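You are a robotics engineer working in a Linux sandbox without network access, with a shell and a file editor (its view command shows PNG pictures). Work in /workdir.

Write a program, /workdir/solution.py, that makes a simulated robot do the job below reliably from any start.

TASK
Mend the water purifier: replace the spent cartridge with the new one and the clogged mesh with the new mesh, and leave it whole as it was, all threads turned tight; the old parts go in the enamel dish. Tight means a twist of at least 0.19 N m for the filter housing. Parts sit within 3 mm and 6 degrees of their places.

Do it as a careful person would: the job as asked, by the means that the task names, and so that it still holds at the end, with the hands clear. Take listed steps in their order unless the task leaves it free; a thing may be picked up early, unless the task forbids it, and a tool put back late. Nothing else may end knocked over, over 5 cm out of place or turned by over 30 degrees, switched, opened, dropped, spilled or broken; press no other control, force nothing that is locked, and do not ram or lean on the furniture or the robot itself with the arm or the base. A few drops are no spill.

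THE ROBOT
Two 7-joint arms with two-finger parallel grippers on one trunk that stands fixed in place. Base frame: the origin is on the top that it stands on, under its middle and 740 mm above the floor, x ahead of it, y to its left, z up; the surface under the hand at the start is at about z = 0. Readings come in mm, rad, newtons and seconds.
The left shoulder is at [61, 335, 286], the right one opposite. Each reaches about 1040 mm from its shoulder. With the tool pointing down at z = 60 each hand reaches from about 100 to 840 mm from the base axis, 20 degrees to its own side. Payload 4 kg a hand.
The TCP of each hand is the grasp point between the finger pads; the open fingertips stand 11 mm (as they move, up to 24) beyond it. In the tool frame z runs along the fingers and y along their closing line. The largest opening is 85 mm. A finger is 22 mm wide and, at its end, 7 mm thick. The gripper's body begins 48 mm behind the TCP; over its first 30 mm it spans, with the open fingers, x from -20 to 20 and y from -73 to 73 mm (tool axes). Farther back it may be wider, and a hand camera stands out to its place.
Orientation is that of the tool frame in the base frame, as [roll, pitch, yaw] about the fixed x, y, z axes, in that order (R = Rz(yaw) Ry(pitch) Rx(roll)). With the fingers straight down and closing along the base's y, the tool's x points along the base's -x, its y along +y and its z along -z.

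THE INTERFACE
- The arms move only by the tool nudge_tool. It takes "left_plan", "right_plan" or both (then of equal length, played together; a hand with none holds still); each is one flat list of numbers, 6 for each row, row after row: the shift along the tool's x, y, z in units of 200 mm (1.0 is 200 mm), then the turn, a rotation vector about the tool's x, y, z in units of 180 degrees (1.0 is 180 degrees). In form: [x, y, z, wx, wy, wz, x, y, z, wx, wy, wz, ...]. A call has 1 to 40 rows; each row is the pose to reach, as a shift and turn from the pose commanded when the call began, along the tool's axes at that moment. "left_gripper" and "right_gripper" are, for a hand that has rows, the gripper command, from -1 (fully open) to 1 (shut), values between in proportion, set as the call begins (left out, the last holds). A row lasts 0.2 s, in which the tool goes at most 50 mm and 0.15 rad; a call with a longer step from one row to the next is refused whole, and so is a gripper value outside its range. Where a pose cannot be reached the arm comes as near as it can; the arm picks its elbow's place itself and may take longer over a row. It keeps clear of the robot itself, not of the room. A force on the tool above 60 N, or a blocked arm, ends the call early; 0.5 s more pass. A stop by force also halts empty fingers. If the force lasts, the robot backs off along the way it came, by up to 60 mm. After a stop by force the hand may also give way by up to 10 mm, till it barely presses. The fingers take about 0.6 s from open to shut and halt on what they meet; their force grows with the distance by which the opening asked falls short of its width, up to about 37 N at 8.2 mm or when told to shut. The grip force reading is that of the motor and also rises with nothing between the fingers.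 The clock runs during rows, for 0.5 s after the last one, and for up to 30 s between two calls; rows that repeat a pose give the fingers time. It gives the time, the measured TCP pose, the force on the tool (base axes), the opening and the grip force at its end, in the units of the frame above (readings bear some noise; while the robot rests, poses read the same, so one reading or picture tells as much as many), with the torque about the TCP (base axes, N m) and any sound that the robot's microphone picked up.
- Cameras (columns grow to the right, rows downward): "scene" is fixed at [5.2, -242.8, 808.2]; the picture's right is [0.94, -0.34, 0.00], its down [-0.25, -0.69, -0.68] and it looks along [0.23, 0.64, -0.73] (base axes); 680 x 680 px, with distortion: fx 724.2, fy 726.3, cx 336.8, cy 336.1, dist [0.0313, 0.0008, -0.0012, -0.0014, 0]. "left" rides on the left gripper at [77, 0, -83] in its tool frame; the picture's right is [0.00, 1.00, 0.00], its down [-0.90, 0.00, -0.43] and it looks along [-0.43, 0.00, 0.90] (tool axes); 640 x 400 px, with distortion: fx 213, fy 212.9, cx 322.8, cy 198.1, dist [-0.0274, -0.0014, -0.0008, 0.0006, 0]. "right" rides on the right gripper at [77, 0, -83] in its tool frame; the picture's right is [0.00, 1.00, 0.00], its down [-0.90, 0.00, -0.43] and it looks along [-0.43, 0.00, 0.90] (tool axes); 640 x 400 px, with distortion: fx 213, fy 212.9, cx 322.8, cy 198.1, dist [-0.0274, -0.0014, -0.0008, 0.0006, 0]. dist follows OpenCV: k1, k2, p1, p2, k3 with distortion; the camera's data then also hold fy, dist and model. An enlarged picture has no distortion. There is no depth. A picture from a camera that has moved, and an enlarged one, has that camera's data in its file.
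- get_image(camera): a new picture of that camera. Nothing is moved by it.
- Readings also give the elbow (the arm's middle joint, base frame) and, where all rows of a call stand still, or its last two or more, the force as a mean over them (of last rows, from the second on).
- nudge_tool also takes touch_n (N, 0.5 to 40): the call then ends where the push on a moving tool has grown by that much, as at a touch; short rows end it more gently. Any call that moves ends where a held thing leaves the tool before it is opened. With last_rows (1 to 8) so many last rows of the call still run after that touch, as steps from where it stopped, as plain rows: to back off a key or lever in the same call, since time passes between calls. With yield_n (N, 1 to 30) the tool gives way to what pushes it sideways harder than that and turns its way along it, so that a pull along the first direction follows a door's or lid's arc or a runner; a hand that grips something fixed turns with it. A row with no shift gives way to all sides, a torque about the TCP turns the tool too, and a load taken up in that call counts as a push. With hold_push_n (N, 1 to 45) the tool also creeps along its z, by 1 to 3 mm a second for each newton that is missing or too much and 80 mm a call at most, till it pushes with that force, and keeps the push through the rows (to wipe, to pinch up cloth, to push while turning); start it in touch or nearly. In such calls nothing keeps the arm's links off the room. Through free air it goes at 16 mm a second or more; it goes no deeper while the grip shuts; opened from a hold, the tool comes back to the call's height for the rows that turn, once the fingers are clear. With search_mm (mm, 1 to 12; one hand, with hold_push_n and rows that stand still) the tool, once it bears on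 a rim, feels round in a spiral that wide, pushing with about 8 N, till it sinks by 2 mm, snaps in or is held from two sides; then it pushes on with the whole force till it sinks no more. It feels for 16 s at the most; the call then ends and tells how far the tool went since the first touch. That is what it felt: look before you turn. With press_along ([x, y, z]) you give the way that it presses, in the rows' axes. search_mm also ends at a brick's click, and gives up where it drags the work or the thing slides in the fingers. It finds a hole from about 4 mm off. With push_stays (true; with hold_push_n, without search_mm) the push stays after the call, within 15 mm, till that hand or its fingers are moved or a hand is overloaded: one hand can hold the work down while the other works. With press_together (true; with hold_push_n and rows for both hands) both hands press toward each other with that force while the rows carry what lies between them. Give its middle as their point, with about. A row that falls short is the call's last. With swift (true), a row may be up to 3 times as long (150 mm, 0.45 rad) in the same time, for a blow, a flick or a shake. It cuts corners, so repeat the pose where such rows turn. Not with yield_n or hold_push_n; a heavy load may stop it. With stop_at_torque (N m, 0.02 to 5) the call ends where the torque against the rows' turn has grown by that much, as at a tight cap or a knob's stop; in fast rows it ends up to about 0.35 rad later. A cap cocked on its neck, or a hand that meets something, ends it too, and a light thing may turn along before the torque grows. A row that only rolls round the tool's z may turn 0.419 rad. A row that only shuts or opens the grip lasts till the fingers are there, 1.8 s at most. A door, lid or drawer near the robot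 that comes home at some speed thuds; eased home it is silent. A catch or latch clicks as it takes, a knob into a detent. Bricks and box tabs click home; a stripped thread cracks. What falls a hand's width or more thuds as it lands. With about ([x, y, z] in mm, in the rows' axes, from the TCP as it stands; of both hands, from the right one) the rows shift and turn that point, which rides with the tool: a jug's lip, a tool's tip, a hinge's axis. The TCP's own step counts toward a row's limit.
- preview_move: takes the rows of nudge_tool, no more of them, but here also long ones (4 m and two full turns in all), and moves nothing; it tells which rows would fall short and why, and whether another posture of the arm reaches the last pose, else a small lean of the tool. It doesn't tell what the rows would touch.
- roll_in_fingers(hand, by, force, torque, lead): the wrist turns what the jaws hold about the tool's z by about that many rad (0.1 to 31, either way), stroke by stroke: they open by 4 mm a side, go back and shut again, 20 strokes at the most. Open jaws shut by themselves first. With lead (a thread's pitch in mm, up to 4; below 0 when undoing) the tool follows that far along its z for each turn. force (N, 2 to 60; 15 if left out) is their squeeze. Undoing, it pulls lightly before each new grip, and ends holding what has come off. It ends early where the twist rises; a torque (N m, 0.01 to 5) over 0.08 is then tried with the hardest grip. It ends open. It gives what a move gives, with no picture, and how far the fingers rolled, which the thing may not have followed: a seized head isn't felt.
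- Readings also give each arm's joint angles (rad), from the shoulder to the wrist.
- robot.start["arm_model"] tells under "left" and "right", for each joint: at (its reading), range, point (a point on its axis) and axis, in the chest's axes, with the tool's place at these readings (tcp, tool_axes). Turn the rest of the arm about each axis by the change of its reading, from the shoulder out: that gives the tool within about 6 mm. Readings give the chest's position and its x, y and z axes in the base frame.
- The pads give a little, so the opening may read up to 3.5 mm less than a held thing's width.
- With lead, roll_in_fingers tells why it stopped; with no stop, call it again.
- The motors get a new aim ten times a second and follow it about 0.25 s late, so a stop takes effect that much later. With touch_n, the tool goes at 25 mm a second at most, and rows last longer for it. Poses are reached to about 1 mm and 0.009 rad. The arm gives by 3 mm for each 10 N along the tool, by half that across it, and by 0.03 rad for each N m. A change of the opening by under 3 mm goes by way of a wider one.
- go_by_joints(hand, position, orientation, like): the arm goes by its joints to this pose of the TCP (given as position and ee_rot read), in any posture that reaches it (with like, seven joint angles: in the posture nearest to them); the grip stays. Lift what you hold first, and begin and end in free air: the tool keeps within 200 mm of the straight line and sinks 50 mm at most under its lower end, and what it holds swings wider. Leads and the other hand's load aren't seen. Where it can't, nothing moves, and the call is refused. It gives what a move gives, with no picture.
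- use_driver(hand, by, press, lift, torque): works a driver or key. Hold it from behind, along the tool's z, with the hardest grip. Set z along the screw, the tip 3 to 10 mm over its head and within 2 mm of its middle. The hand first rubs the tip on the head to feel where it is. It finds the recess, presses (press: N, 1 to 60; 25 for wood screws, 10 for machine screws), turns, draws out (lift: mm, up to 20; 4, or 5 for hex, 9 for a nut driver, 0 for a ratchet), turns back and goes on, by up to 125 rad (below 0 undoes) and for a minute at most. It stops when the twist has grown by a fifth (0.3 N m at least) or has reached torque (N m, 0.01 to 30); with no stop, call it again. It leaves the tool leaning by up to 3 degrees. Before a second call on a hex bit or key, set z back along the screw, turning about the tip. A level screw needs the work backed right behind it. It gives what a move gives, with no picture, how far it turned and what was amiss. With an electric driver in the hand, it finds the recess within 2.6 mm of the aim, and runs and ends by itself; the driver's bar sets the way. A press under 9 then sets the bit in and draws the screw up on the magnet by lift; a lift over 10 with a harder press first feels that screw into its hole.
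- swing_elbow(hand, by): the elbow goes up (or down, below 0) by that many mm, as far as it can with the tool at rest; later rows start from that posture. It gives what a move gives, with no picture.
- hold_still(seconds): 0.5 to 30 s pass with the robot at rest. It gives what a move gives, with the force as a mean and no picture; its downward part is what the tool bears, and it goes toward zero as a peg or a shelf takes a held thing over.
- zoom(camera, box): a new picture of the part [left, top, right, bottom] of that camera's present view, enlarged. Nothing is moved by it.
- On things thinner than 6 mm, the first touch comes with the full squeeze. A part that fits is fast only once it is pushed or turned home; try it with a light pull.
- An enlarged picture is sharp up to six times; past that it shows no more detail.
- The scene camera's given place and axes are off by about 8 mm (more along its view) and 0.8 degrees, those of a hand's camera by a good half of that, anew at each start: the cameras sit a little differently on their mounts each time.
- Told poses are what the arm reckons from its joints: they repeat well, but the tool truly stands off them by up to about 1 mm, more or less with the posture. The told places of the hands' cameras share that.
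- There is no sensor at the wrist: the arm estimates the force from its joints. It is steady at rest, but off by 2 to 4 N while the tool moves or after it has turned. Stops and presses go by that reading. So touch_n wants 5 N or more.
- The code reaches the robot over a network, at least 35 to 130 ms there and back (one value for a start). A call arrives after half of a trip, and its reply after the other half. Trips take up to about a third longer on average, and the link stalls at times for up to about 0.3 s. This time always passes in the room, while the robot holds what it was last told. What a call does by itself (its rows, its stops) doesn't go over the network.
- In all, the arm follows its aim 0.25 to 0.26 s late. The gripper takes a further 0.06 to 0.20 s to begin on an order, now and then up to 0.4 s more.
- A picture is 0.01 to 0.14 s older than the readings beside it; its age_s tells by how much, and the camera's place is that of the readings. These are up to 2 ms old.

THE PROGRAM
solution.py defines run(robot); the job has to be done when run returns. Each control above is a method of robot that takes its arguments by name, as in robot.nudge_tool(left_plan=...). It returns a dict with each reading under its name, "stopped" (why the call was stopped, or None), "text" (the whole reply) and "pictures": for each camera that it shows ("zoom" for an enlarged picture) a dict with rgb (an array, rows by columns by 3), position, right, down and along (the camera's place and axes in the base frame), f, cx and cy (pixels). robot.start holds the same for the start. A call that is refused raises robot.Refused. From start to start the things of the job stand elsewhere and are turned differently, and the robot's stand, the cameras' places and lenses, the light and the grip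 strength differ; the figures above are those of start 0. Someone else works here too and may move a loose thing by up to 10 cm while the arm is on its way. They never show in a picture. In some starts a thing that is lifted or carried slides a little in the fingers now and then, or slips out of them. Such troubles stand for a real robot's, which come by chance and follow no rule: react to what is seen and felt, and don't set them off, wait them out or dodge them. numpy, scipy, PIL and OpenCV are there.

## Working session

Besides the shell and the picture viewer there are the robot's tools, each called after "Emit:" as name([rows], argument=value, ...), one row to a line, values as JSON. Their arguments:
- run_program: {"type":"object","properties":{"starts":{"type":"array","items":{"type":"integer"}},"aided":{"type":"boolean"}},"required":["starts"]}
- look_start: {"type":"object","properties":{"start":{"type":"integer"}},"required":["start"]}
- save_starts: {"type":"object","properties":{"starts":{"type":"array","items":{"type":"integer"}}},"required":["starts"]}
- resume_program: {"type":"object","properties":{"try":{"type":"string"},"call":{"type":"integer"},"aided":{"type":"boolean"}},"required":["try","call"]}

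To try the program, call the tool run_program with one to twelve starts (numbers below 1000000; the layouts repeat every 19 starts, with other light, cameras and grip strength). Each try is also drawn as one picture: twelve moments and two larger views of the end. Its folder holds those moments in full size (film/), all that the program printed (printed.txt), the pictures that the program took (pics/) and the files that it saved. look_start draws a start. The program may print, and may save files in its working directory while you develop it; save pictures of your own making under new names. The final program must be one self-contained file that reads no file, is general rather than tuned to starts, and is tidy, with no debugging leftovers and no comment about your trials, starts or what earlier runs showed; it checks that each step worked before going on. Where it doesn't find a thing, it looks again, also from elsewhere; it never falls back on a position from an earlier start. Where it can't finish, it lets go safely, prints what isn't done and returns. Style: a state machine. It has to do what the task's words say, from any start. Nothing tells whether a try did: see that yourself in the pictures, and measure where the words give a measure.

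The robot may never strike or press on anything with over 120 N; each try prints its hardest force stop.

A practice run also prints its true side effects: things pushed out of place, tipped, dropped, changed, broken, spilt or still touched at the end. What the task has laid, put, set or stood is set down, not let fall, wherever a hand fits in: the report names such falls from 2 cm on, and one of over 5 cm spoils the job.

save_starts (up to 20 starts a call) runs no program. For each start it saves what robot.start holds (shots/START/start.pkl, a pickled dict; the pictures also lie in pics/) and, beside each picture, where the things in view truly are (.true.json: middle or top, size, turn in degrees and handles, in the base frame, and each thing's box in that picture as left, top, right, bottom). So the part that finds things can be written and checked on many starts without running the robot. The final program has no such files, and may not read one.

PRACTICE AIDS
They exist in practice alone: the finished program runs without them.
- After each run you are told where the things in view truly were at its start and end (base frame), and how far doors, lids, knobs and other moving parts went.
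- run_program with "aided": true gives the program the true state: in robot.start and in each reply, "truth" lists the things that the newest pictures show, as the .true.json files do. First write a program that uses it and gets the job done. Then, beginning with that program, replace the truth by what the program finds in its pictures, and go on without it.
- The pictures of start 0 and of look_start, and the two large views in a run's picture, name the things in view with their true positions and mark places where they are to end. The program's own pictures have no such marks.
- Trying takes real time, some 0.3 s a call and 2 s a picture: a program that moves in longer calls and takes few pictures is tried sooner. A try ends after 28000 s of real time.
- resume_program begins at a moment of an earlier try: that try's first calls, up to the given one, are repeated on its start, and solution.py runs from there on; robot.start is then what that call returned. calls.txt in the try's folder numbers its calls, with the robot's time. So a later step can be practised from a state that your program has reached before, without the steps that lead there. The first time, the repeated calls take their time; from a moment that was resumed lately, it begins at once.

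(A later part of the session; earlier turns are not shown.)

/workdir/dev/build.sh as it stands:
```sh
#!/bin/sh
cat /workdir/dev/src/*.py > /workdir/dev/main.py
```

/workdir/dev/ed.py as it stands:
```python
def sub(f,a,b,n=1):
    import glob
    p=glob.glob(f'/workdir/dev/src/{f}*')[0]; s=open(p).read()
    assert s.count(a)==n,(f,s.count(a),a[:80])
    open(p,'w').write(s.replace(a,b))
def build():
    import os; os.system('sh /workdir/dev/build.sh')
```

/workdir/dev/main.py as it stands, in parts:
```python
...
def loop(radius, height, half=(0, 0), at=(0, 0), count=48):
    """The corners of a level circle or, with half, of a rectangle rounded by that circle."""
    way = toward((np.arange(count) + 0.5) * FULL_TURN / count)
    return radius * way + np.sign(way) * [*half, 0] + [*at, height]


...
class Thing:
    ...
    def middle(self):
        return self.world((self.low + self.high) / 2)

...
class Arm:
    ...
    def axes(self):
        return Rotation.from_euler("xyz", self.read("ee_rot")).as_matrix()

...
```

```bash
cd /workdir/dev; cat snap.py; python snap.py 019_start110 66 176; cat src/b_vision.py; grep -n -A22 "def make_retainer" src/a_shapes.py
```

```text
"""load fit snapshots of a run"""
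from util import *
import os
def run_dir(r): return r if r.startswith('/') else f'/workdir/runs/{r}'
def load(r,i):
    d=pickle.load(open(f'{run_dir(r)}/snap/s{i:03d}.pkl','rb'))
    for v in d['views']: v.rgb=cv2.imread(f'{run_dir(r)}/snap/{v.file}')[:,:,::-1].copy(); v.fingers=v.tool[0]+hand_hulls(v.tool[2])@v.tool[1].T
    t=Table(make_stand([np.array([60,330,286.]),np.array([60,-330,286.])],np.array([320,340,690.])))
    by={x.name:x for x in [t.stand,t.wall,t.leaflet,t.foot,t.neck,t.dish,t.tray,*t.wanted,*t.worn]}
    for k in ('screens','things'):
        for n,p,a in d[k]: by[n].place,by[n].axes=p,a
        d[k]=[by[n] for n,_,_ in d[k]]
    d['table']=t; return d
def show(r,i,crop=False):
    d=load(r,i)
    if d['kind']=='fit': q=fit(Body(d['things'],d['pivot'],d['frame']),d['views'],d['screens'],d['span'])
    else: q=0
    return draw(d['views'][-1],[d['things']],d['screens'],crop=crop,text=f's{i} {q:.2f}')
if __name__=='__main__':
    r=sys.argv[1]; ims=[]
    for a in sys.argv[2:]:
        if a[0]=='v': im=cv2.imread(f'{run_dir(r)}/snap/v{int(a[1:]):03d}.png'); cv2.putText(im,a,(5,20),0,.6,(0,255,255),2); ims.append(im)
        else: ims.append(show(r,int(a)))
    n=len(ims); c=1 if n==1 else 2 if n<=4 else 3; w={1:1100,2:700,3:520}[c]
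    tile(ims,c,w,int(w*.625))
# ---------------------------------------------------------------- seeing

def tint(rgb):
    """Redness, blueness and brightness, on log scales."""
    red, green, blue = np.moveaxis(np.log(np.asarray(rgb, np.float32) + 6), -1, 0)
    return np.stack([red - green, blue - green, (red + green + blue) / 3], -1)


class Camera:
    """What is learnt about a hand's camera: its mount's shift, turn and scale, and its colour cast."""

    def __init__(self):
        self.error = np.zeros(7)
        self.cast = np.zeros(3, np.float32)

    def balance(self, views):
        """Takes the colour cast from the wood of the table."""
        ground = grid(np.arange(50, 450, 6), np.arange(-300, 400, 6), 0)
        tints = np.vstack([tint(view.rgb[view.pixels(ground[view.shows(ground)])]) for view in views])
        mode = tint(WOOD)
        for _ in range(20):
            distances = np.linalg.norm((tints - mode)[:, :2], axis=1)
            mode = np.median(tints[distances <= max(0.15, np.percentile(distances, 10))], 0)
        self.cast = mode - tint(WOOD)


class View:
    """A picture freed of distortion, with the camera's pose and the fingers that stand in it."""

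    def __init__(self, picture, camera, fingers):
        self.camera, self.fingers = camera, fingers
        self.told_eye = np.array(picture["position"], float)
        told_axes = np.array([picture["right"], picture["down"], picture["along"]], float).T
        self.told_axes = Rotation.from_matrix(told_axes).as_matrix()
        self.focus = np.array([picture["f"], picture.get("fy", picture["f"])], float)
        self.centre = np.array([picture["cx"], picture["cy"]], float)
        self.rgb = np.ascontiguousarray(picture["rgb"], np.uint8)
        self.size = np.array(self.rgb.shape[1::-1])
        if picture.get("dist") is not None:
            lens = np.vstack([np.c_[np.diag(self.focus), self.centre], UP])
            self.rgb = cv2.undistort(self.rgb, lens, np.array(picture["dist"], float))
        self.slopes, self.likenesses = {}, {}

    @property
    def eye(self):
        return self.told_eye + self.told_axes @ self.camera.error[:3]

    def project(self, points):
        axes = self.told_axes @ cv2.Rodrigues(self.camera.error[3:6])[0]
        rays = ((points - self.eye).reshape(-1, 3) @ axes).reshape(points.shape)
        focus = self.focus * (1 + self.camera.error[6])
        return rays[..., :2] / np.maximum(rays[..., 2:], 1) * focus + self.centre

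    def within(self, spots):
        return (np.minimum(spots[..., 0], spots[..., 1]) > 3) \
            & (spots[..., 0] < self.size[0] - 4) & (spots[..., 1] < self.size[1] - 4)

    def pixels(self, points):
        spots = np.clip(self.project(points) + 0.5, 0, self.size - 1).astype(int)
        return spots[..., 1], spots[..., 0]

    def grain(self, point):
        """The size of a pixel at that point."""
        return max((point - self.eye) @ self.told_axes[:, 2], 30) / self.focus[0]

    @cached_property
    def clear(self):
        """The pixels that are neither on the border nor hidden by the fingers."""
        mask = np.zeros(self.rgb.shape[:2], np.uint8)
        mask[4:-4, 4:-4] = 1
        for hull in self.fingers:
            spots = np.clip(self.project(hull), -9999, 9999)
            cv2.fillConvexPoly(mask, cv2.convexHull(spots.astype(np.int32)), 0)
        return mask > 0

    def shows(self, points, screens=()):
        shown = self.clear[self.pixels(points)]
        for screen in screens:
            shown[shown] = ~screen.hides(points[shown], self.eye)
        return shown

    def likeness(self, colour):
        """For each pixel, from 0 to 1, how much it is of that colour."""
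        if colour not in self.likenesses:
            wanted = tint(colour)
            off = tint(cv2.GaussianBlur(self.rgb, (0, 0), 0.6)) - self.camera.cast - wanted
            hue = (wanted - tint(WHITE))[:2]
            depth = np.linalg.norm(hue)
            way = unit(hue) if depth > 0.1 else unit((tint(WOOD) - tint(WHITE))[:2])
            distance = (off[..., :2] @ way / (0.13 + 0.22 * depth)) ** 2 \
                + (off[..., :2] @ [way[1], -way[0]] / (0.07 + 0.16 * depth)) ** 2 + (off[..., 2] / 0.6) ** 2
            self.likenesses[colour] = (self.clear / (1 + distance ** 2 / 2)).astype(np.float32)
        return self.likenesses[colour]

    def slope(self, spots, normals, blur):
        """How sharply the colour changes across a line at the spots, less its change along it."""
        stride = 1 + blur // 2
        if blur not in self.slopes:
            smooth = np.log(cv2.GaussianBlur(self.rgb.astype(np.float32), (0, 0), blur) + 25)
            gain = np.hypot(blur, 1) / np.sqrt(2) / 8
            self.slopes[blur] = [cv2.Sobel(smooth, -1, 1 - i, i, scale=gain)[::stride, ::stride].copy() for i in (0, 1)]
        spots, normals = spots.astype(np.float32) / stride, normals.astype(np.float32)
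        right, down = [cv2.remap(part, spots, None, cv2.INTER_LINEAR) for part in self.slopes[blur]]
        across = np.linalg.norm(right * normals[..., :1] + down * normals[..., 1:], axis=-1)
        lengthwise = np.linalg.norm(right * normals[..., 1:] - down * normals[..., :1], axis=-1)
        return np.maximum(across - lengthwise, 0)


class Outline:
    """The points of the things' edges that a view should show; lines that coincide count once."""

    def __init__(self, view, things, screens):
        points, ways = map(np.vstack, zip(*[thing.edges(view.eye) for thing in things]))
        for thing in reversed(things):
            bare = ~thing.hides(points, view.eye)
            points, ways = points[bare], ways[bare]
        shown = view.shows(points, screens)
        self.view, self.share = view, shown.sum() / max(len(shown), 1)
        cells = view.project(points[shown]) // max(1, 1 / view.grain(things[-1].middle))
        single = np.flatnonzero(shown)[np.sort(np.unique(cells @ [1, 1e4], return_index=True)[1])]
        self.points = points[single]
        self.spots = view.project(self.points)
        ways = unit(view.project(self.points + 0.1 * ways[single]) - self.spots)
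        self.normals = ways[:, ::-1] * [1, -1]
        self.weights = np.zeros(len(self.points))

    def snap(self, blur):
        """Moves each spot to the nearest strong edge of the picture and weighs it by that edge."""
        if len(self.points):
            steps = np.arange(-8, 9) / 2 * blur
            normals = self.normals[:, None]
            slopes = self.view.slope(self.spots[:, None] + steps[:, None] * normals, normals, blur)
            before, here, after = slopes[:, :-2], slopes[:, 1:-1], slopes[:, 2:]
            peaks = here * (here >= before) * (here > after) * np.exp(-(steps[1:-1] / blur) ** 2 / 8)
            best = np.arange(len(peaks)), peaks.argmax(1)
            bend = np.maximum(2 * here - before - after, 1e-9)
            shift = steps[1:-1] + np.clip((after - before) / bend, -1, 1) * blur / 4
            self.spots = self.spots + shift[best][:, None] * self.normals
            self.weights = (peaks[best] > 0) * here[best] ** 2 / (here[best] ** 2 + 0.02 ** 2)
        return self

    def misses(self, points):
        return ((self.view.project(points) - self.spots) * self.normals).sum(1)


def solve(misses, weights, start, scales):
    """Robust least squares for values that are each expected at 0, give or take 1."""
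    values, unity = start.copy(), np.eye(len(start))
    for scale in scales:
        miss = misses(values)
        rates = np.array([(misses(values + 1e-3 * way) - miss) / 1e-3 for way in unity])
        weighted = rates * 0.1 * weights / (scale ** 2 + miss ** 2)
        values -= np.linalg.solve(weighted @ rates.T + unity, weighted @ miss + values)
    return values


class Body:
    """Things that move as one, by a shift and a turn (six values) in a frame about a pivot."""

    def __init__(self, things, pivot=None, frame=None):
        self.things, self.homes = things, [(thing.place, thing.axes) for thing in things]
        self.pivot = things[0].place if pivot is None else pivot
        self.frame = np.eye(3) if frame is None else frame

    def motion(self, values):
        turn = Rotation.from_rotvec(values[..., 3:] @ self.frame.T).as_matrix()
        return turn, self.pivot - turn @ self.pivot + values[..., :3] @ self.frame.T

    def put(self, values):
        turn, shift = self.motion(values)
        for thing, (place, axes) in zip(self.things, self.homes):
            thing.place, thing.axes = turn @ place + shift, turn @ axes

    def carry(self, points, old, new):
        """Where points of the body go when it changes from the old values to the new."""
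        (old_turn, old_shift), (turn, shift) = self.motion(old), self.motion(new)
        return (points - old_shift) @ old_turn @ np.swapaxes(turn, -1, -2) + shift[..., None, :]


def agreement(things, views, screens):
    """The share of the things' edges that the views confirm, and how much speaks for them in all."""
    outlines = [Outline(view, things, screens).snap(1) for view in views]
    hits = np.concatenate([o.weights / (1 + (o.misses(o.points) / 1.3) ** 4) for o in outlines])
    return hits.sum() / (len(hits) + 15), (hits - 0.3).sum()


def guesses(body, outlines, span):
    """The few best of a grid of poses within the span, and the blur that suits its spacing."""
    rates = np.array([np.concatenate([o.misses(body.carry(o.points, np.zeros(6), way / 10)) for o in outlines])
                      for way in np.diag(span)]) * 10
    ways, gains, _ = np.linalg.svd(rates / np.sqrt(rates.shape[1]), full_matrices=False)
    extents = np.minimum(abs(ways).sum(0), 1.4)
    for blur in (1, 2, 3, 4, 6, 9):
        counts = (extents * gains / (1.3 * blur)).round().astype(int)
        if np.prod(2.0 * counts + 1) * len(outlines) < 20000:
            break
    cells = grid(*[np.arange(-count, count + 1) for count in counts])
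    poses = cells * extents / np.maximum(counts, 1) @ ways.T
    cells, poses = cells[abs(poses).max(1) < 1.3], poses[abs(poses).max(1) < 1.3] * span
    scores = np.zeros(len(poses))
    for outline in outlines:
        some = slice(None, None, 1 + len(outline.points) // 130)
        for batch in np.array_split(np.arange(len(poses)), 1 + len(poses) // 4000):
            spots = outline.view.project(body.carry(outline.points[some], np.zeros(6), poses[batch]))
            slopes = outline.view.slope(spots, outline.normals[some], blur)
            scores[batch] += (slopes / (slopes + 0.03)).sum(1)
    best = []
    least = 0.75 * scores.max()
    while len(best) < 1 + 5 // len(outlines) and scores.max() > least:
        best.append(poses[scores.argmax()])
        scores[abs(cells - cells[scores.argmax()]).max(1) < 1.5] = 0
    return best, blur


def fit(body, views, screens, span):
    """Moves the body onto the edges in the views, by about the span at most; gives the agreement."""
    span, things = np.array(span, float), body.things
    screens = [screen for screen in screens if screen not in things]
    outlines = [o for o in (Outline(view, things, screens) for view in views) if len(o.points) > 12]
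    if not outlines:
        return 0.0
    views = [outline.view for outline in outlines]
    starts, coarse = guesses(body, outlines, span)
    results = []
    for start, first in [(np.zeros(6), 1), (np.zeros(6), 4)] + [(start, coarse) for start in starts]:
        values = start / np.maximum(span, 1e-9)
        for blur in (first, *[finer for finer in (4, 2, 1) if finer < first], 1):
            now = values * span
            body.put(now)
            outlines = [Outline(view, things, screens).snap(blur) for view in views]
            values = solve(
                lambda new: np.concatenate([o.misses(body.carry(o.points, now, new * span)) for o in outlines]),
                np.concatenate([o.weights for o in outlines]), values, (1.5 * blur, 0.7 * blur))
        body.put(values * span)
        if abs(values).max() < 3:
            quality, evidence = agreement(things, views, screens)
            results.append((evidence - 4 * values @ values, quality, values * span))
    _, quality, values = max(results, key=lambda result: result[0], default=(0, 0, np.zeros(6)))
    body.put(values)
    return quality


def calibrate(camera, things, views, screens):
    """Finds the camera's error from views of the same things; gives the worst view's agreement.

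    All but the first thing are round, so they give a first answer however the whole is turned.
    """
    screens = [screen for screen in screens if screen not in things]
    body, outlines = Body(things[1:]), []
    for view in views:
        fit(body, [view], screens, (14, 14, 10, 0, 0, 0))
        outlines.append(Outline(view, body.things, screens).snap(1))
        outlines[-1].points += body.pivot - things[1].place
        body.put(np.zeros(6))
    spread = np.array([10, 10, 0.7, 0.003, 0.003, 0.05, 5, 5, 5, 0.01, 0.01, 0.01, 0.002])

    def misses(values):
        pose, camera.error = np.split(values * spread, [6])
        return np.concatenate([o.misses(body.carry(o.points, np.zeros(6), pose)) for o in outlines])

    for scales, turn in (((20, 8, 4, 2, 2), 0.25), ((3, 2, 1.5), 0.02), ((1.5, 1.5), 0.005), ((1.5, 1.5), 0.005)):
        body, start = Body(things), np.r_[np.zeros(6), camera.error] / spread
        values = solve(misses, np.concatenate([o.weights for o in outlines]), start, scales)
        pose, camera.error = np.split(values * spread, [6])
        body.put(pose * [1, 1, 0, 0, 0, 1])
        fit(Body(things), views, screens, (0.3, 0.3, 0, 0, 0, turn))
        outlines = [Outline(view, things, screens).snap(2 if turn > 0.1 else 1) for view in views]
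    body, qualities = Body(things), []
    for view in views:
        qualities.append(fit(body, [view], screens, (1, 1, 1, 0, 0, 0)))
        body.put(np.zeros(6))
    return min(qualities)


def colour_share(colour, spots, normals, views, places, axes, screens=()):
    """For each place, how much of what the views show of the spots has that colour."""
    shown, seen = np.full(len(places), 0.2), np.full(len(places), 1.2)
    points = places[:, None] + spots @ axes.T
    for view in views:
        facing = unit(view.eye - places - axes @ spots.mean(0)) @ axes @ normals.T
        pixels = view.pixels(points)
        weights = np.clip(2 * facing - 0.3, 0, 1) * view.clear[pixels]
        for screen in screens:
            weights *= ~screen.hides(points.reshape(-1, 3), view.eye).reshape(weights.shape)
        shown += (view.likeness(colour)[pixels] * weights).sum(1)
        seen += weights.sum(1)
    return shown / seen


def paint_scores(paint, views, places, axes, screens=()):
    """The places at which the views best show that paint, and how well they do."""
    scores = np.ones(len(places))
    for layer in paint:
        batches = np.array_split(places, 1 + len(places) // 1000)
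        shares = np.concatenate([colour_share(*layer, views, batch, axes, screens) for batch in batches])
        scores = scores * shares ** (1 / len(paint))
        best = np.argsort(-scores)[:max(200, len(places) // 8)]
        places, scores = places[best], scores[best]
    return places, scores


def paint_of(things):
    """The paint of things that move as one, in the frame of the first, less what they cover."""
    first, paint = things[0], []
    for thing in reversed(things):
        for colour, spots, normals in thing.paint:
            spots, normals = thing.world(spots), normals @ thing.axes.T
            bare = np.ones(len(spots), bool)
            for other in things:
                bare &= other.gap(spots + normals) > 0
            if bare.any():
                paint.append((colour, first.local(spots[bare]), normals[bare] @ first.axes))
    return paint


def search(things, views, screens, options, leaning=False):
    """Puts the things where the views best show them, among the options (places, axes).

    Gives how well the edges and the colours agree there.
    """
    first, paint = things[0], paint_of(things)
    screens = [screen for screen in screens if screen not in things]
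    offsets = [first.local(thing.place) for thing in things]
    size = np.linalg.norm(first.high - first.low)
    marks = np.array([first.low, first.high]) * (UP if isinstance(first, Part) else 1)

    def put(place, axes):
        for thing, offset in zip(things, offsets):
            thing.place, thing.axes = place + axes @ offset, axes

    def rate(edges):
        return edges, paint_scores(paint, views, first.place[None], first.axes, screens)[1][0], first.place, first.axes

    ranked = []
    for places, axes in options:
        places, scores = paint_scores(paint, views, places, axes)
        ranked += [(score, place, axes) for place, score in zip(places[:200].copy(), scores)]
    ranked.sort(key=lambda entry: -entry[0])
    tried, results = [], [(0, 0, first.place, first.axes)]
    for score, place, axes in ranked:
        if len(tried) >= (8 if max(result[0] for result in results) > 0.55 else 25) or score < 0.5 * ranked[0][0]:
            break
        ends = place + marks @ axes.T
        distances = np.array([np.linalg.norm(ends - other, axis=1).max() for other in tried])
        if (distances > size / 7).all() and (distances < size / 2).sum() < 4:
            tried.append(ends)
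            put(place, axes)
            turn = 0 if apart(*ends) < 1 else 0.14
            results.append(rate(fit(Body(things, first.middle), views, screens, (8 + size / 50,) * 2 + (0, 0, 0, turn))))
            if leaning and results[-1][0] < 0.6:
                put(place, axes)
                results.append(rate(fit(Body(things, first.middle, axes), views, screens, (9, 9, 9, 0.2, 0.2, 0)) - 0.08))
    edges, colours, place, axes = max(results, key=lambda result: result[0] ** 2 * result[1])
    put(place, axes)
    return edges, colours


238:def make_retainer():
239-    return Part(
240-        "retainer", seat=122, handles=[Handle(12, 28, ledge=6.5), Handle(2.7, 44)], rests=(0, 2.13, np.pi),
241-        lumps=[lathe((21.3, 0), (22.1, 0.8), (22.1, 4.5), (21.3, 5.3)),
242-               lathe((14, 5.3), (14, 17.2), (13.2, 18))],
243-        lines=[loop(13.2, 18), loop(6.3, 18), loop(6.3, 0)],
244-        paint=[coat(ORANGE, [(14, 12)], [(10, 18), (19, 5.3)], [(10, 0), (19, 0)])])
245-
246-
247-def make_housing():
248-    dome = [(22.4 + 7.8 * np.cos(a), 117.7 + 6.3 * np.sin(a)) for a in np.linspace(0, np.pi / 2, 6)]
249-    return Part(
250-        "filter housing", seat=39, handles=[Handle(height, 60) for height in (100, 62, 25)],
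251-        rests=(0, np.pi / 2, np.pi), gap=1.3,
252-        lumps=[lathe((30.2, 0), *dome)], lines=[loop(30.3, 83.7), loop(30.3, 108.2)],
253-        paint=[coat(BAND_BLUE, [(30, 94), (30, 103)]),
254-               coat(WHITE, tops=[(21, 124)]),
255-               coat(PLEATS, [(30, 15), (30, 45), (30, 75)])])
256-
257-
258-def make_neck():
259-    return Thing(
260-        "neck",
```

View /workdir/view/a.png

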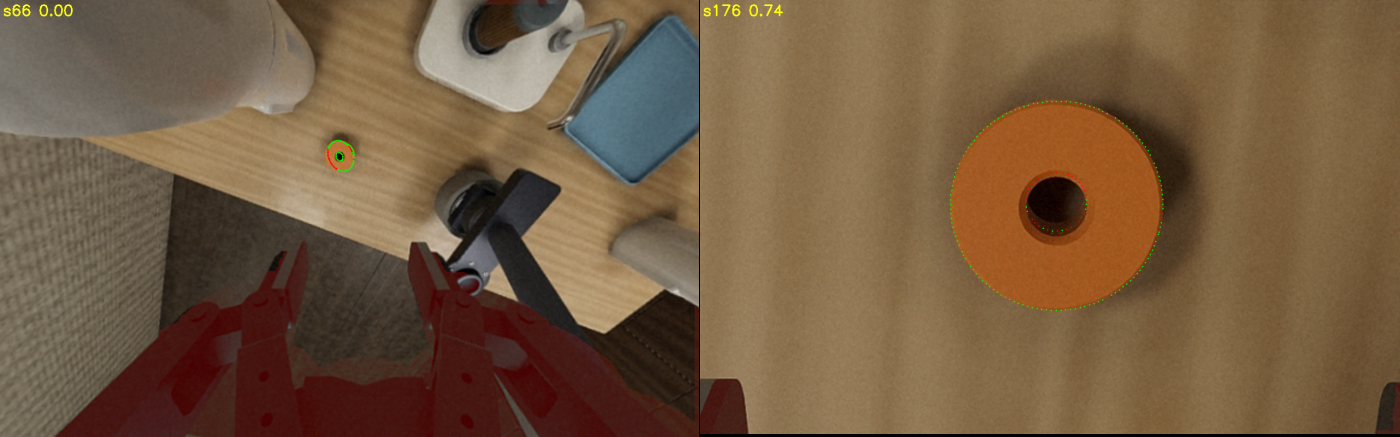

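```bash
cd /workdir/dev; cat t7.py; cat > /tmp/m.py <<'EOF'
from ed import *
sub('a_','lines=[loop(13.2, 18), loop(6.3, 18), loop(6.3, 0)]','lines=[loop(13.2, 18), loop(6.3, 18), loop(6.3, 0), loop(7.6, 0)]')
sub('b_','''            if leaning and results[-1][0] < 0.6:
''','''            propped = any(screen.gap(first.middle) < size / 2 + 10 for screen in screens)
            if leaning and propped and results[-1][0] < 0.6:
''')
build()
EOF
python - < /tmp/m.py; python t7.py 019_start110:41 019_start110:66 019_start110:77 019_start110:99 019_start110:155 019_start110:172 019_start110:177
```

```text
"""redo a logged search with the present code: t7.py run:snap ..."""
from snap import *
N={'new cartridge':'cartridge','new mesh':'mesh','leaflet':'water purifier leaflet','purifier':'purifier foot'}
def table_of(d):
    t=d['table']; p=d['things'][0]; sc=d['screens']; t.unknown=set(); t.wall.place,t.wall.axes=t.leaflet.place,t.leaflet.axes
    t.mounted=sorted([x for x in t.worn+t.wanted if (x in sc or x in d['things'][1:]) and apart(x.place,t.foot.place)<1],key=lambda x:x.radius); t.missing={g[0] for g in t.groups() if g[0] not in sc}
    return t,p
s0=M.search
def s2(things,*a):
    t0=time.time(); q=s0(things,*a); t=things[0]; o=d['truth'].get(N.get(t.name,t.name))
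    print(a_,t.name,f"{q[0]:.2f}/{q[1]:.2f} at",t.middle,'err',t.middle-o['centre'] if o else '',f"tilt {np.degrees(np.arccos(np.clip(t.axes[2,2],-1,1))):.0f}/{o and o['tilt']} {time.time()-t0:.0f}s",flush=True); return q
M.search=s2
if __name__=='__main__':
  for a_ in sys.argv[1:]:
    r,i=a_.split(':'); d=load(r,int(i)); t,p=table_of(d); t.find(d['views'],250 if len(d['views'])<5 else np.inf,True)Traceback (most recent call last):
  File "/workdir/dev/t7.py", line 15, in <module>
    r,i=a_.split(':'); d=load(r,int(i)); t,p=table_of(d); t.find(d['views'],250 if len(d['views'])<5 else np.inf,True)
                                                          ~~~~~~^^^^^^^^^^^^^^^^^^^^^^^^^^^^^^^^^^^^^^^^^^^^^^^^^^^^^^
  File "/workdir/dev/main.py", line 1045, in find
    edges, colours = search(
                     ~~~~~~^
        group, views, self.screens(), self.options(first, reach, fallen), fallen and isinstance(first, Part))
        ^^^^^^^^^^^^^^^^^^^^^^^^^^^^^^^^^^^^^^^^^^^^^^^^^^^^^^^^^^^^^^^^^^^^^^^^^^^^^^^^^^^^^^^^^^^^^^^^^^^^^
  File "/workdir/dev/t7.py", line 10, in s2
    t0=time.time(); q=s0(things,*a); t=things[0]; o=d['truth'].get(N.get(t.name,t.name))
                      ~~^^^^^^^^^^^
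  File "/workdir/dev/main.py", line 694, in search
    propped = any(screen.gap(first.middle) < size / 2 + 10 for screen in screens)
  File "/workdir/dev/main.py", line 694, in <genexpr>
    propped = any(screen.gap(first.middle) < size / 2 + 10 for screen in screens)
                  ~~~~~~~~~~^^^^^^^^^^^^^^
  File "/workdir/dev/main.py", line 153, in gap
    return np.min([solid.gap(points) for solid in self.solids], 0)
                   ~~~~~~~~~^^^^^^^^
  File "/workdir/dev/main.py", line 86, in gap
    gap[near] = np.where(by_faces > 0, np.maximum(by_faces, gap[near]), by_faces)
    ~~~^^^^^^
TypeError: 'numpy.float64' object does not support item assignment
```

```bash
cd /workdir/dev; cat src/a_shapes.py
```

```text
"""Mends the water purifier.

One hand does the work while the other waits high up. The hand's camera finds each thing by its
colours and then measures it by fitting the outline of a small model; the camera's mount is first
calibrated on the purifier. A state machine (class Job) then takes the purifier apart, stands the
old parts in the enamel dish, builds it up with the new ones and turns the housing tight.

Lengths are in mm and angles in rad. A pose of the tool is [x, y, z, heading, lean]: the heading
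points to the camera's side, and the lean tips the wrist that way about the level closing line.
"""
from collections import namedtuple
from contextlib import suppress
from enum import Enum, auto
from functools import cached_property

import cv2
import numpy as np
from scipy.spatial import ConvexHull
from scipy.spatial.transform import Rotation

UP = np.array([0.0, 0.0, 1.0])
FULL_TURN = 2 * np.pi


# ---------------------------------------------------------------- geometry

def unit(vectors):
    return vectors / np.maximum(np.linalg.norm(vectors, axis=-1, keepdims=True), 1e-9)


def wrap(angle):
    return (angle + np.pi) % FULL_TURN - np.pi


def bearing(vectors):
    return np.arctan2(vectors[..., 1], vectors[..., 0])


def toward(angle):
    return np.stack([np.cos(angle), np.sin(angle), np.zeros_like(angle)], -1)


def apart(a, b):
    """The distance between places as seen from above."""
    return np.linalg.norm(a[..., :2] - b[..., :2], axis=-1)


def turned(heading, tilt=0.0):
    return Rotation.from_euler("ZY", np.stack(np.broadcast_arrays(heading, tilt), -1)).as_matrix()


def grid(*ranges):
    return np.stack(np.meshgrid(*ranges, indexing="ij"), -1).reshape(-1, len(ranges)).astype(float)


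def loop(radius, height, half=(0, 0), at=(0, 0), count=48):
    """The corners of a level circle or, with half, of a rectangle rounded by that circle."""
    way = toward((np.arange(count) + 0.5) * FULL_TURN / count)
    return radius * way + np.sign(way) * [*half, 0] + [*at, height]


def along(corners, gap):
    """Evenly spaced points on a closed line, and its direction at each."""
    sides = np.roll(corners, -1, 0) - corners
    ends = np.r_[0, np.cumsum(np.linalg.norm(sides, axis=1))]
    marks = np.arange(gap / 2, ends[-1], gap)
    side = np.searchsorted(ends, marks) - 1
    ways = unit(sides)[side]
    return corners[side] + ways * (marks - ends[side])[:, None], ways


class Lump:
    """A convex solid."""

    def __init__(self, *corners):
        self.corners = np.vstack(corners)
        faces = np.unique(ConvexHull(self.corners).equations.round(5), axis=0)
        self.normals, self.offsets = faces[:, :3], faces[:, 3]
        self.low, self.high = self.corners.min(0), self.corners.max(0)

    def gap(self, points):
        """How far the points are from the solid, at least."""
        gap = np.linalg.norm(points - np.clip(points, self.low, self.high), axis=-1)
        near = gap < 80
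        by_faces = (points[near] @ self.normals.T + self.offsets).max(-1)
        gap[near] = np.where(by_faces > 0, np.maximum(by_faces, gap[near]), by_faces)
        return gap

    def hides(self, points, eye):
        rays = eye - points + 1e-6
        box = np.array([self.low - points, self.high - points]) / rays
        hidden = np.maximum(box.min(0).max(1), 0) < box.max(0).min(1)
        rates = self.normals @ rays[hidden].T
        crossing = (-0.15 - self.offsets[:, None] - self.normals @ points[hidden].T) / rates
        hidden[hidden] = crossing.max(0, where=rates < 0, initial=0) < crossing.min(0, where=rates > 0, initial=1)
        return hidden

    def silhouette(self, eye):
        rays = unit(self.corners - eye)
        ahead = unit(unit(rays.min(0) + rays.max(0)) + unit(rays.mean(0)))
        across = unit(np.cross(ahead, [0.3, 0.5, 0.8]))
        flat = np.c_[rays @ across, rays @ np.cross(ahead, across)]
        return self.corners[ConvexHull(flat / np.maximum(rays @ ahead, 0.02)[:, None]).vertices]


def lathe(*profile, **rectangle):
    return Lump(*[loop(radius, height, **rectangle) for radius, height in profile])


# ---------------------------------------------------------------- the things of the job

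WOOD = (180, 134, 84)
WHITE = (190, 175, 158)
TRAY_BLUE = (105, 135, 148)
BAND_BLUE = (50, 66, 82)
CAP_BLUE = (50, 80, 112)
GREEN = (56, 100, 56)
ORANGE = (185, 86, 28)
PLEATS = (140, 117, 90)
WIRE = (110, 90, 70)
SLATE = (76, 73, 67)
OLIVE = (92, 75, 44)
RUST = (82, 53, 27)
GREY = (100, 90, 76)


class Thing:
    """A rigid thing: its model in its own frame and, once it is found, its place and axes.

    Its outline is that of the lumps plus the lines; fittings only hide and obstruct. The paint
    lists (colour, spots, their normals), with the most telling colour first.
    """

    def __init__(self, name, lumps=(), lines=(), fittings=(), paint=(), gap=1.0):
        self.name, self.lumps, self.lines, self.paint, self.step = name, lumps, lines, paint, gap
        self.solids = [*lumps, *fittings]
        self.place, self.axes = np.zeros(3), np.eye(3)
        corners = np.vstack([*lines, *[solid.corners for solid in self.solids]])
        self.low, self.high = corners.min(0), corners.max(0)

    def world(self, points):
        return np.asarray(points, float) @ self.axes.T + self.place

    def local(self, points):
        return (points - self.place) @ self.axes

    @property
    def middle(self):
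        return self.world((self.low + self.high) / 2)

    def gap(self, points):
        points = self.local(points)
        return np.min([solid.gap(points) for solid in self.solids], 0)

    def covers(self, points, margin=0):
        """Whether the points lie over its footprint, widened by the margin."""
        points = self.local(points)
        return ((points > self.low - margin) & (points < self.high + margin))[..., :2].all(-1)

    def hides(self, points, eye):
        hidden = np.zeros(len(points), bool)
        miss = np.linalg.norm(np.cross(unit(points - eye), self.middle - eye), axis=1)
        near = miss < np.linalg.norm(self.high - self.low) / 2
        if near.any():
            points, eye = self.local(points[near]), self.local(eye)
            hidden[near] = np.any([solid.hides(points, eye) for solid in self.solids], 0)
        return hidden

    def edges(self, eye):
        lines = [*self.lines, *[lump.silhouette(self.local(eye)) for lump in self.lumps]]
        points, ways = map(np.vstack, zip(*[along(line, self.step) for line in lines]))
        return self.world(points), ways @ self.axes.T


# The fingers take a part at this height, where it has this width. They stay above its ledge, and
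# reach down past the handle by that depth at most.
Handle = namedtuple("Handle", "height width ledge depth", defaults=[-np.inf, np.inf])


class Part(Thing):
    """A round part of the purifier, with its origin in the middle of its underside.

    seat is the height of that origin in the purifier, and rests are the tilts at which the part
    stays on a level surface. It is fitted by its first handle; the others serve if it has fallen.
    """

    def __init__(self, name, seat, handles, rests=(0, np.pi / 2), reversible=False, **model):
        super().__init__(name, **model)
        self.seat, self.handles, self.rests, self.reversible = seat, handles, rests, reversible
        self.handle, self.radius, self.height = handles[0], self.high[0], self.high[2]
        self.corners = np.vstack([lump.corners for lump in self.lumps])
        self.skin = np.vstack([loop(lump.high[0], height, count=12) for lump in self.lumps
                               for height in [*np.arange(lump.low[2], lump.high[2], 21), lump.high[2]]])

    @property
    def top(self):
        return self.world(self.corners)[:, 2].max()

    @property
    def bottom(self):
        return self.world(self.corners)[:, 2].min()

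    def sole(self, axes):
        """The way from the origin to the ground under the middle, when the part rests with those axes."""
        return np.r_[axes[:2, 2] * self.height / 2, (self.corners @ axes[2]).min()]


def coat(colour, sides=(), tops=(), bottoms=()):
    """Paint on rings (radius, height) that face outward, up and down."""
    spots = [loop(*ring, count=10) for ring in (*sides, *tops, *bottoms)]
    facing = [(1, 0)] * len(sides) + [(0, 1)] * len(tops) + [(0, -1)] * len(bottoms)
    return colour, np.vstack(spots), np.vstack([loop(*ring, count=10) for ring in facing])


def patch(colour, *spots):
    spots = np.vstack(spots)
    return colour, spots, np.tile(UP, (len(spots), 1))


def make_cartridge(name, caps, pleats):
    return Part(
        name, seat=30, handles=[Handle(height, 38) for height in (82, 46, 12)],
        lumps=[lathe((18.9, 0), (18.9, 89.9), (16.8, 92)), lathe((6, 92), (6, 99.3), (4.3, 101))],
        lines=[loop(18.9, 81.5), loop(18.9, 14), loop(18.9, 89.9), loop(16.8, 92), loop(6, 99.3), loop(4.3, 101)],
        paint=[coat(caps, [(19, 7), (19, 87)], [(12, 92)], [(13, 0)]),
               coat(pleats, [(19, 25), (19, 48), (19, 70)])])


def make_mesh(name, rings, wire):
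    return Part(
        name, seat=30, handles=[Handle(height, 44) for height in (71, 40, 9)], reversible=True,
        lumps=[lathe((21.9, 0), (21.9, 79))],
        lines=[loop(19.6, 79), loop(20.7, 80), loop(21.8, 80), loop(21.9, 72.2), loop(21.9, 7.8), loop(20.3, 0)],
        paint=[coat(rings, [(22, 4), (22, 76)], [(20.8, 80)], [(20.8, 0)]),
               coat(wire, [(22, 20), (22, 40), (22, 60)])])


def make_retainer():
    return Part(
        "retainer", seat=122, handles=[Handle(12, 28, ledge=6.5), Handle(2.7, 44)], rests=(0, 2.13, np.pi),
        lumps=[lathe((21.3, 0), (22.1, 0.8), (22.1, 4.5), (21.3, 5.3)),
               lathe((14, 5.3), (14, 17.2), (13.2, 18))],
        lines=[loop(13.2, 18), loop(6.3, 18), loop(6.3, 0), loop(7.6, 0)],
        paint=[coat(ORANGE, [(14, 12)], [(10, 18), (19, 5.3)], [(10, 0), (19, 0)])])


def make_housing():
    dome = [(22.4 + 7.8 * np.cos(a), 117.7 + 6.3 * np.sin(a)) for a in np.linspace(0, np.pi / 2, 6)]
    return Part(
        "filter housing", seat=39, handles=[Handle(height, 60) for height in (100, 62, 25)],
        rests=(0, np.pi / 2, np.pi), gap=1.3,
        lumps=[lathe((30.2, 0), *dome)], lines=[loop(30.3, 83.7), loop(30.3, 108.2)],
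        paint=[coat(BAND_BLUE, [(30, 94), (30, 103)]),
               coat(WHITE, tops=[(21, 124)]),
               coat(PLEATS, [(30, 15), (30, 45), (30, 75)])])


def make_neck():
    return Thing(
        "neck",
        lumps=[lathe((26, 30), (25.7, 40.8))],
        lines=[loop(25.4, 42.5), loop(24.3, 42.5), loop(22.5, 40.8), loop(5.9, 43.2), loop(3.9, 45.2)],
        paint=[coat(GREY, tops=[(20, 42)])])


def make_foot():
    plan = dict(half=(55, 28), at=(20, 0))
    return Thing(
        "purifier", gap=3,
        lumps=[lathe((27.5, 0), (30, 2.5), (30, 27.5), (27.5, 30), **plan)],
        fittings=[lathe((10, 30), (10, 112), at=(80, 20)), Lump(grid((76, 97), (-72, 20), (70, 112)))],
        paint=[patch(WHITE, along(loop(20, 30, **plan), 25)[0]),
               patch(WOOD, along(loop(46, 15, **plan), 25)[0])])


def make_tray(name, colour, length, height):
    x, y = length / 2, 75
    plan = dict(half=(x - 16, y - 16))
    walls = [Lump(grid((-x + 6, x - 6), (side * y, side * (y - 4)), (0, height - 1))) for side in (-1, 1)]
    walls += [Lump(grid((side * x, side * (x - 4)), (-y + 6, y - 6), (0, height - 1))) for side in (-1, 1)]
    tray = Thing(
        name, gap=3, fittings=walls,
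        paint=[patch(colour, along(loop(4, height / 2, **plan), 35)[0], grid((-30, 30), (-25, 25), 4)),
               patch(WOOD, along(loop(22 + height / 3, height / 2, **plan), 25)[0])])
    tray.lumps = [lathe((12, 0), (16, 5), (16, height), **plan)]
    return tray


def make_leaflet():
    def sheet(across, upward):
        return np.array([[x, -96.5 + 148.5 * v, 265 * v] for x, v in grid(across, upward)])

    return Thing(
        "leaflet", gap=6, lines=[sheet((-210, 210), (0, 1))[[0, 1, 3, 2]]],
        fittings=[Lump(sheet((-210, 210), (0, 1)), grid((-210, 210), 96.5, 0))],
        paint=[patch(WHITE, sheet(np.linspace(-195, 195, 6), (0.05, 0.4, 0.8))),
               patch(WOOD, grid(np.linspace(-200, 200, 9), -112, 0), sheet((-228, 228), (0, 0.1, 0.2)))])


def make_wall():
    """The space behind the leaflet, in the leaflet's frame."""
    return Thing("wall", fittings=[Lump(grid((-900, 900), (110, 600), (0, 1000)))])


def make_stand(shoulders, waiting):
    """What stands of the robot among the things: its mast, its columns and the waiting hand."""
    mast = [lathe((48, 0), (48, 50), (36, 80)), Lump(grid((-105, 80), (-34, 34), (78, 120))),
            lathe((24, 110), (24, 900))]
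    columns = [lathe((48, 0), (48, 340), at=shoulder[:2]) for shoulder in shoulders]
    hand = Lump(waiting + grid((-300, 70), (-90, 90), (-30, 300)))
    return Thing("stand", fittings=[*mast, *columns, hand])


def fingertip(opening):
    """How far the fingertips stand beyond the TCP."""
    return 24 - 13 * (np.clip(opening, 0, 85) / 85) ** 2.4


def hand_balls(opening):
    """The hand as balls [x, y, z, radius] in the tool frame."""
    pad, tip = opening / 2, fingertip(opening)
    half = np.vstack([
        grid((-7.5, 0, 7.5), pad + 3.5, tip - np.array([3.5, 11, 18.5, 26, 33.5]), 3.5),
        [[0, pad + 8, tip - 40, 15], [0, pad + 13, tip - 54, 19], [0, pad + 13, tip - 72, 20],
         [0, pad / 2 + 12, -54, 16], [0, 20, -70, 24], [0, 0.55 * pad + 35, tip - 66, 17],
         [0, 0.15 * pad + 52, tip - 85, 18], [62, 26, -165, 23]]])
    middle = np.vstack([
        [[0, 0, -75, 30], [0, 0, -105, 42], [0, 0, -135, 42], [84, 0, -98, 22], [55, 0, -115, 16]],
        grid(0, 0, np.arange(-310, -160, 35), 48)])
    return np.vstack([half, half * [1, -1, 1, 1], middle])


def hand_hulls(opening):
    """What the camera sees of the hand, as clouds of points in the tool frame."""
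    balls = hand_balls(opening)
    balls = balls[balls[:, 2] > -80]
    sphere = np.vstack([loop(np.cos(a), np.sin(a), count=12) for a in np.linspace(-1.4, 1.4, 7)])
    hulls = balls[:, None, :3] + sphere * (balls[:, None, 3:] + 2)
    finger = abs(balls[:, 1]) > opening / 2
    side = np.sign(balls[finger, 1:2])
    hulls[finger, :, 1] = side * np.maximum(side * hulls[finger, :, 1], opening / 2 - 0.5)
    return hulls
```

```bash
cd /workdir/dev; cat > /tmp/m.py <<'EOF'
from ed import *
sub('b_','screen.gap(first.middle) < size / 2 + 10','screen.gap(first.middle[None])[0] < size / 2 + 10')
build()
EOF
python - < /tmp/m.py; python t7.py 019_start110:41 019_start110:66 019_start110:77 019_start110:99 019_start110:155 019_start110:172 019_start110:177; grep -n -B2 -A28 "== FETCH retainer" ../runs/019_start104/log.txt | head -60 | cut -c1-170
```

```text
019_start110:41 retainer 0.44/0.53 at [-10.11 218.67  16.31] err [1.89 2.67 7.31] tilt 122/180 2s
019_start110:66 retainer 0.42/0.57 at [ -9.49 215.13  16.31] err [ 2.51 -0.87  7.31] tilt 122/180 3s
019_start110:77 retainer 0.44/0.57 at [ -8.91 216.67  16.31] err [3.09 0.67 7.31] tilt 122/180 3s
019_start110:99 retainer 0.44/0.57 at [ -9.57 215.61  16.31] err [ 2.43 -0.39  7.31] tilt 122/180 3s
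019_start110:155 retainer 0.43/0.59 at [ -9.36 215.96  16.31] err [ 2.64 -0.04  7.31] tilt 122/180 2s
019_start110:172 retainer 0.41/0.55 at [ -9.61 216.91  16.31] err [2.39 0.91 7.31] tilt 122/180 3s
019_start110:177 retainer 0.53/0.39 at [-30.79 211.35  16.31] err [-5.79 -4.65  7.31] tilt 122/180 3s
132-  272   #142 nudge {plan:6} [204.9,260.8,180.5] h1.374 l0.027 F[0.4,-0.8,1.5] Tz0.21 w77.7 q3 -0.31 
133-  272 s29 measure v030 q0.82 d[-0.0,0.1,0.9] filter housing [204.7,259.8,0.7] ax[0.000,0.000,1.000] err[-1.3,-0.2,0.7] tilt0
134:  272 == FETCH retainer (after call 143, real 629s cpu 88s 315MB)
135-  272 PLAN grip h12 dinf lean0.0 cost4.2 [204.60,116.00,151.60,1.18,0.00]
136-  274   #145 nudge {plan:5} [204.5,114.8,189.5] h1.176 l-0.002 F[0.6,-0.5,0.9] Tz0.16 w77.7 q3 -0.30 
137-  275   #146 nudge {plan:1,gripper:-0.06} [204.8,115.7,189.4] h1.176 l-0.000 F[0.7,-0.2,0.6] Tz0.09 w45.5 q3 -0.30 
138-  275 s30 refresh v031 q0.72 d[2.2,3.9,0.0] purifier [206.9,119.9,0.0] yaw-150.6 err[-0.3,-1.1,-0.0] tilt0 yaw-151 | retainer err[-1.1,-0.1,-0.0] tilt0
139-  275 s31 refresh v031 q0.86 d[-0.0,-0.2,0.0] filter housing [204.6,259.6,0.7] ax[0.000,0.000,1.000] err[-1.4,-0.4,0.7] tilt0
140-  275 s32 measure_purifier v032 q0.66 d[0.5,-0.2,0.0] purifier [207.3,119.7,0.0] yaw-150.5 err[0.2,-1.3,-0.0] tilt0 yaw-151 | retainer err[-0.7,-0.3,-0.0] tilt0
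141-  275 s33 measure v032 q0.74 d[0.1,0.2,0.2] retainer [207.4,119.9,122.2] ax[0.000,0.000,1.000] err[-0.6,-0.1,0.2] tilt0
142-  277   #149 nudge {plan:3} [206.9,120.1,190.4] h1.176 l-0.002 F[0.3,0.7,0.5] Tz0.06 w45.5 q3 -0.30 
143-  278   #150 nudge {plan:3} [207.8,120.0,170.1] h1.185 l0.007 F[0.8,0.8,0.8] Tz0.23 w45.5 q3 -0.30 
144-  280   #151 nudge {plan:6,touch_n:7} [207.6,119.0,154.0] h1.176 l-0.002 F[-0.4,-0.6,-0.7] Tz-0.21 w45.5 q3 -0.29 
145-  281   #152 nudge {plan:3} [206.8,120.5,152.0] h1.177 l-0.003 F[-0.6,-0.1,-1.1] Tz-0.14 w45.5 q3 -0.29 
146-  283   #153 nudge {plan:3} [207.9,120.3,152.1] h1.177 l-0.003 F[-0.6,0.3,-0.4] Tz-0.14 w45.5 q3 -0.29 
147-  284   #154 nudge {plan:3} [207.9,120.1,151.1] h1.176 l-0.002 F[-0.7,0.3,-0.4] Tz-0.27 w45.5 q3 -0.29 
148-  285   #155 nudge {plan:1,gripper:1.0} [207.6,119.8,151.4] h1.176 l0.003 F[-0.7,0.6,0.1] Tz-0.33 w27.8 q3 -0.29 
149-  287   #156 nudge {plan:5} [207.1,119.5,186.9] h1.176 l0.003 F[-0.3,-1.7,0.0] Tz-0.4 w27.8 q3 -0.30 
150-  287 == CARRY retainer (after call 156, real 644s cpu 89s 315MB)
151-  287 s34 measure_hold v033 q0.73 d[0.1,0.4,-0.1] retainer [207.5,119.5,157.8] ax[0.001,0.005,1.000] err[-0.5,-0.4,-0.2] tilt0
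152-  287 PLAN deliver finalFalse tilt0.00 cost4.2 [386.87,65.49,29.07,1.37,-0.00]
153-  290   #159 nudge {plan:7} [376.5,11.6,187.1] h1.372 l0.002 F[-0.5,0.1,-0.5] Tz-0.19 w27.8 q3 -0.33 
154-  290 s35 measure_hold v034 q0.76 d[-0.2,-0.1,0.2] retainer [376.9,11.5,157.8] ax[-0.004,0.004,1.000] err[-0.2,-0.4,-0.2] tilt0
155-  290 s36 refresh v035 q0.75 d[-0.2,0.1,0.0] purifier [207.2,119.8,0.0] yaw-150.7 err[-0.0,-1.1,-0.0] tilt0 yaw-151 | clogged mesh err[-0.8,-0.2,-0.0] tilt0
156-  290 s37 refresh v035 q0.67 d[3.6,-1.7,0.0] blue tray [90.1,-127.2,0.0] yaw60.0 err[6.1,3.8,-0.5] tilt0 yaw-121
157-  290 s38 refresh v035 q0.63 d[-0.5,-0.2,-0.0] new cartridge [260.1,-32.1,-0.0] ax[0.000,0.000,1.000] err[-0.9,-0.1,-0.5] tilt0
158-  290 == SET_DOWN retainer (after call 161, real 650s cpu 90s 315MB)
159-  292   #162 nudge {plan:5} [386.8,66.0,187.7] h1.379 l-0.005 F[1.4,-0.1,-0.3] Tz-0.21 w27.8 q3 -0.33 
160-  294   #163 nudge {plan:8} [387.2,65.5,42.9] h1.379 l-0.002 F[0.1,-0.3,-1.0] Tz-0.13 w27.8 q3 -0.26 
161-  294 s39 measure_hold v036 q0.76 d[0.5,-0.2,-0.7] retainer [387.4,66.1,14.3] ax[-0.003,-0.004,1.000] err[-0.6,1.1,0.3] tilt0
162-  295   #165 nudge {plan:3} [387.1,64.8,39.9] h1.370 l0.007 F[0.2,-0.6,-0.4] Tz-0.2 w27.8 q3 -0.26 
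--
378-  516   #340 nudge {plan:6} [208.0,121.5,180.7] h0.392 l0.545 F[-1.0,-2.2,0.1] Tz-0.26 w61.0 q3 0.37 
379-  516 s112 measure v081 q0.77 d[0.1,-0.1,1.7] new mesh [206.5,120.1,29.8] ax[0.000,0.000,1.000] err[-1.5,0.1,-0.2] tilt0
380:  516 == FETCH retainer (after call 341, real 889s cpu 109s 315MB)
381-  516 PLAN grip h12 dinf lean0.0 cost0.1 [385.22,67.00,30.30,1.57,0.00]
382-  519   #343 nudge {plan:11} [385.6,66.8,179.6] h1.574 l0.002 F[-0.9,-1.8,-1.9] Tz-0.16 w61.0 q3 0.22 
383-  520   #344 nudge {plan:1,gripper:-0.06} [385.6,66.8,179.7] h1.574 l0.000 F[-0.9,-1.7,-1.6] Tz-0.14 w45.1 q3 0.22 
384-  520 s113 refresh v082 q0.74 d[0.3,0.3,0.0] purifier [207.3,120.2,0.0] yaw-150.5 err[0.1,-0.8,-0.0] tilt0 yaw-151 | new mesh err[-0.7,0.2,-0.0] tilt0
385-  520 s114 refresh v082 q0.74 d[-0.7,0.5,0.0] blue tray [90.3,-127.4,-0.0] yaw59.0 err[6.3,3.6,-0.5] tilt0 yaw-121
386-  520 s115 refresh v082 q0.79 d[1.0,-0.3,0.0] retainer [386.2,66.7,0.7] ax[0.000,0.000,1.000] err[-0.8,1.7,0.7] tilt0
387-  520 s116 refresh v082 q0.57 d[-1.0,1.0,0.0] clogged mesh [377.2,199.0,3.8] ax[0.000,0.000,1.000] err[-0.8,0.0,-0.2] tilt0
388-  520 s117 measure v083 q0.71 d[0.4,-0.9,-0.1] retainer [386.7,65.8,0.6] ax[0.000,0.000,1.000] err[-0.3,0.8,0.6] tilt0
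389-  522   #347 nudge {plan:3} [386.4,65.6,179.8] h1.566 l-0.000 F[-1.4,-1.3,-1.6] Tz-0.07 w45.1 q3 0.22 
390-  524   #348 nudge {plan:8} [386.5,65.7,48.4] h1.574 l0.003 F[-3.0,-1.5,-1.4] Tz-0.09 w45.1 q3 0.18 
391-  526   #349 nudge {plan:6,touch_n:7} [386.9,66.7,32.3] h1.574 l0.003 F[0.1,-0.3,-0.1] Tz0.03 w45.1 q3 0.17 
392-  527   #350 nudge {plan:3} [386.7,65.5,30.2] h1.566 l-0.007 F[0.7,0.5,0.0] Tz-0.01 w45.1 q3 0.16 
393-  529   #351 nudge {plan:1,gripper:1.0} [386.6,65.5,30.1] h1.566 l-0.007 F[0.6,0.3,0.2] Tz-0.03 w27.8 q3 0.16 
394-  532   #352 nudge {plan:10} [386.4,65.2,115.2] h1.566 l-0.005 F[1.2,-0.1,1.0] Tz-0.07 w27.8 q3 0.20 
395-  532 !! DROP retainer on
396-  533   #353 nudge {plan:1,gripper:-1.0} [386.4,65.2,115.1] h1.566 l-0.005 F[0.7,-0.5,0.8] Tz-0.1 w85.1 q3 0.20 
397-  534   #354 nudge {plan:1,gripper:1.0} [386.3,65.2,115.0] h1.566 l-0.005 F[0.6,-0.3,0.8] Tz-0.13 w0.0 q3 0.20 
398-  534 !! SETBACK the held thing left the tool
399-  534 == RECOVER retainer (after call 354, real 908s cpu 110s 315MB)
400-  536   #355 hold_ {seconds:1} [386.3,65.2,115.0] h1.566 l-0.005 F[0.4,-0.2,0.9] Tz-0.1 w0.0 q3 0.20 
401-  537   #356 nudge {plan:1,gripper:-0.34} [386.3,65.2,115.0] h1.566 l-0.005 F[0.2,0.1,0.7] Tz-0.1 w57.4 q3 0.20 
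402-  539   #357 nudge {plan:6} [386.5,65.2,208.6] h1.566 l-0.005 F[0.7,-0.5,0.9] Tz0.02 w57.4 q3 0.20 
403-  539 == SURVEY retainer (after call 357, real 912s cpu 110s 315MB)
404-  541   #359 nudge {plan:6} [305.8,-23.9,269.8] h2.194 l-0.002 F[1.7,-0.4,-1.3] Tz0.07 w57.4 q3 0.04 
405-  543   #362 nudge {plan:10} [291.8,139.3,269.9] h1.114 l0.007 F[-0.1,0.7,0.6] Tz-0.02 w57.4 q3 0.24 
```

```bash
cd /workdir/dev; cat > /tmp/m.py <<'EOF'
from ed import *
sub('b_','''        distances = np.array([np.linalg.norm(ends - other, axis=1).max() for other in tried])
        if (distances > size / 7).all() and (distances < size / 2).sum() < 4:
            tried.append(ends)
''','''        distances = np.array([np.linalg.norm(ends - other, axis=1).max()
                              for other, upright in tried if np.isclose(upright, axes[2, 2])])
        if (distances > size / 7).all() and (distances < size / 2).sum() < 4:
            tried.append((ends, axes[2, 2]))
''')
sub('b_','(8 if max(result[0]','(10 if max(result[0]')
build()
EOF
python - < /tmp/m.py; L=$(for r in ../runs/019_* ../runs/018_*; do awk -v r=$(basename $r) '/== UNSCREW/{f=1} f&&/SEARCH/{print r":"substr($2,2)}' $r/log.txt; done); echo $L | wc -w; echo $L | tr ' ' '\n' > /tmp/L; (python t7.py $(awk 'NR%2' /tmp/L) > /tmp/o1 2>&1 &  python t7.py $(awk '!(NR%2)' /tmp/L) > /tmp/o2 2>&1; wait); cat /tmp/o1 /tmp/o2 | sort -V | sed 's/ at \[[^]]*\]//; s/_start/_/'
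```

```text
81
Still running in the background as job /tmp/bash_jobs.1000/a894bea571f2 (pid 5268).
```

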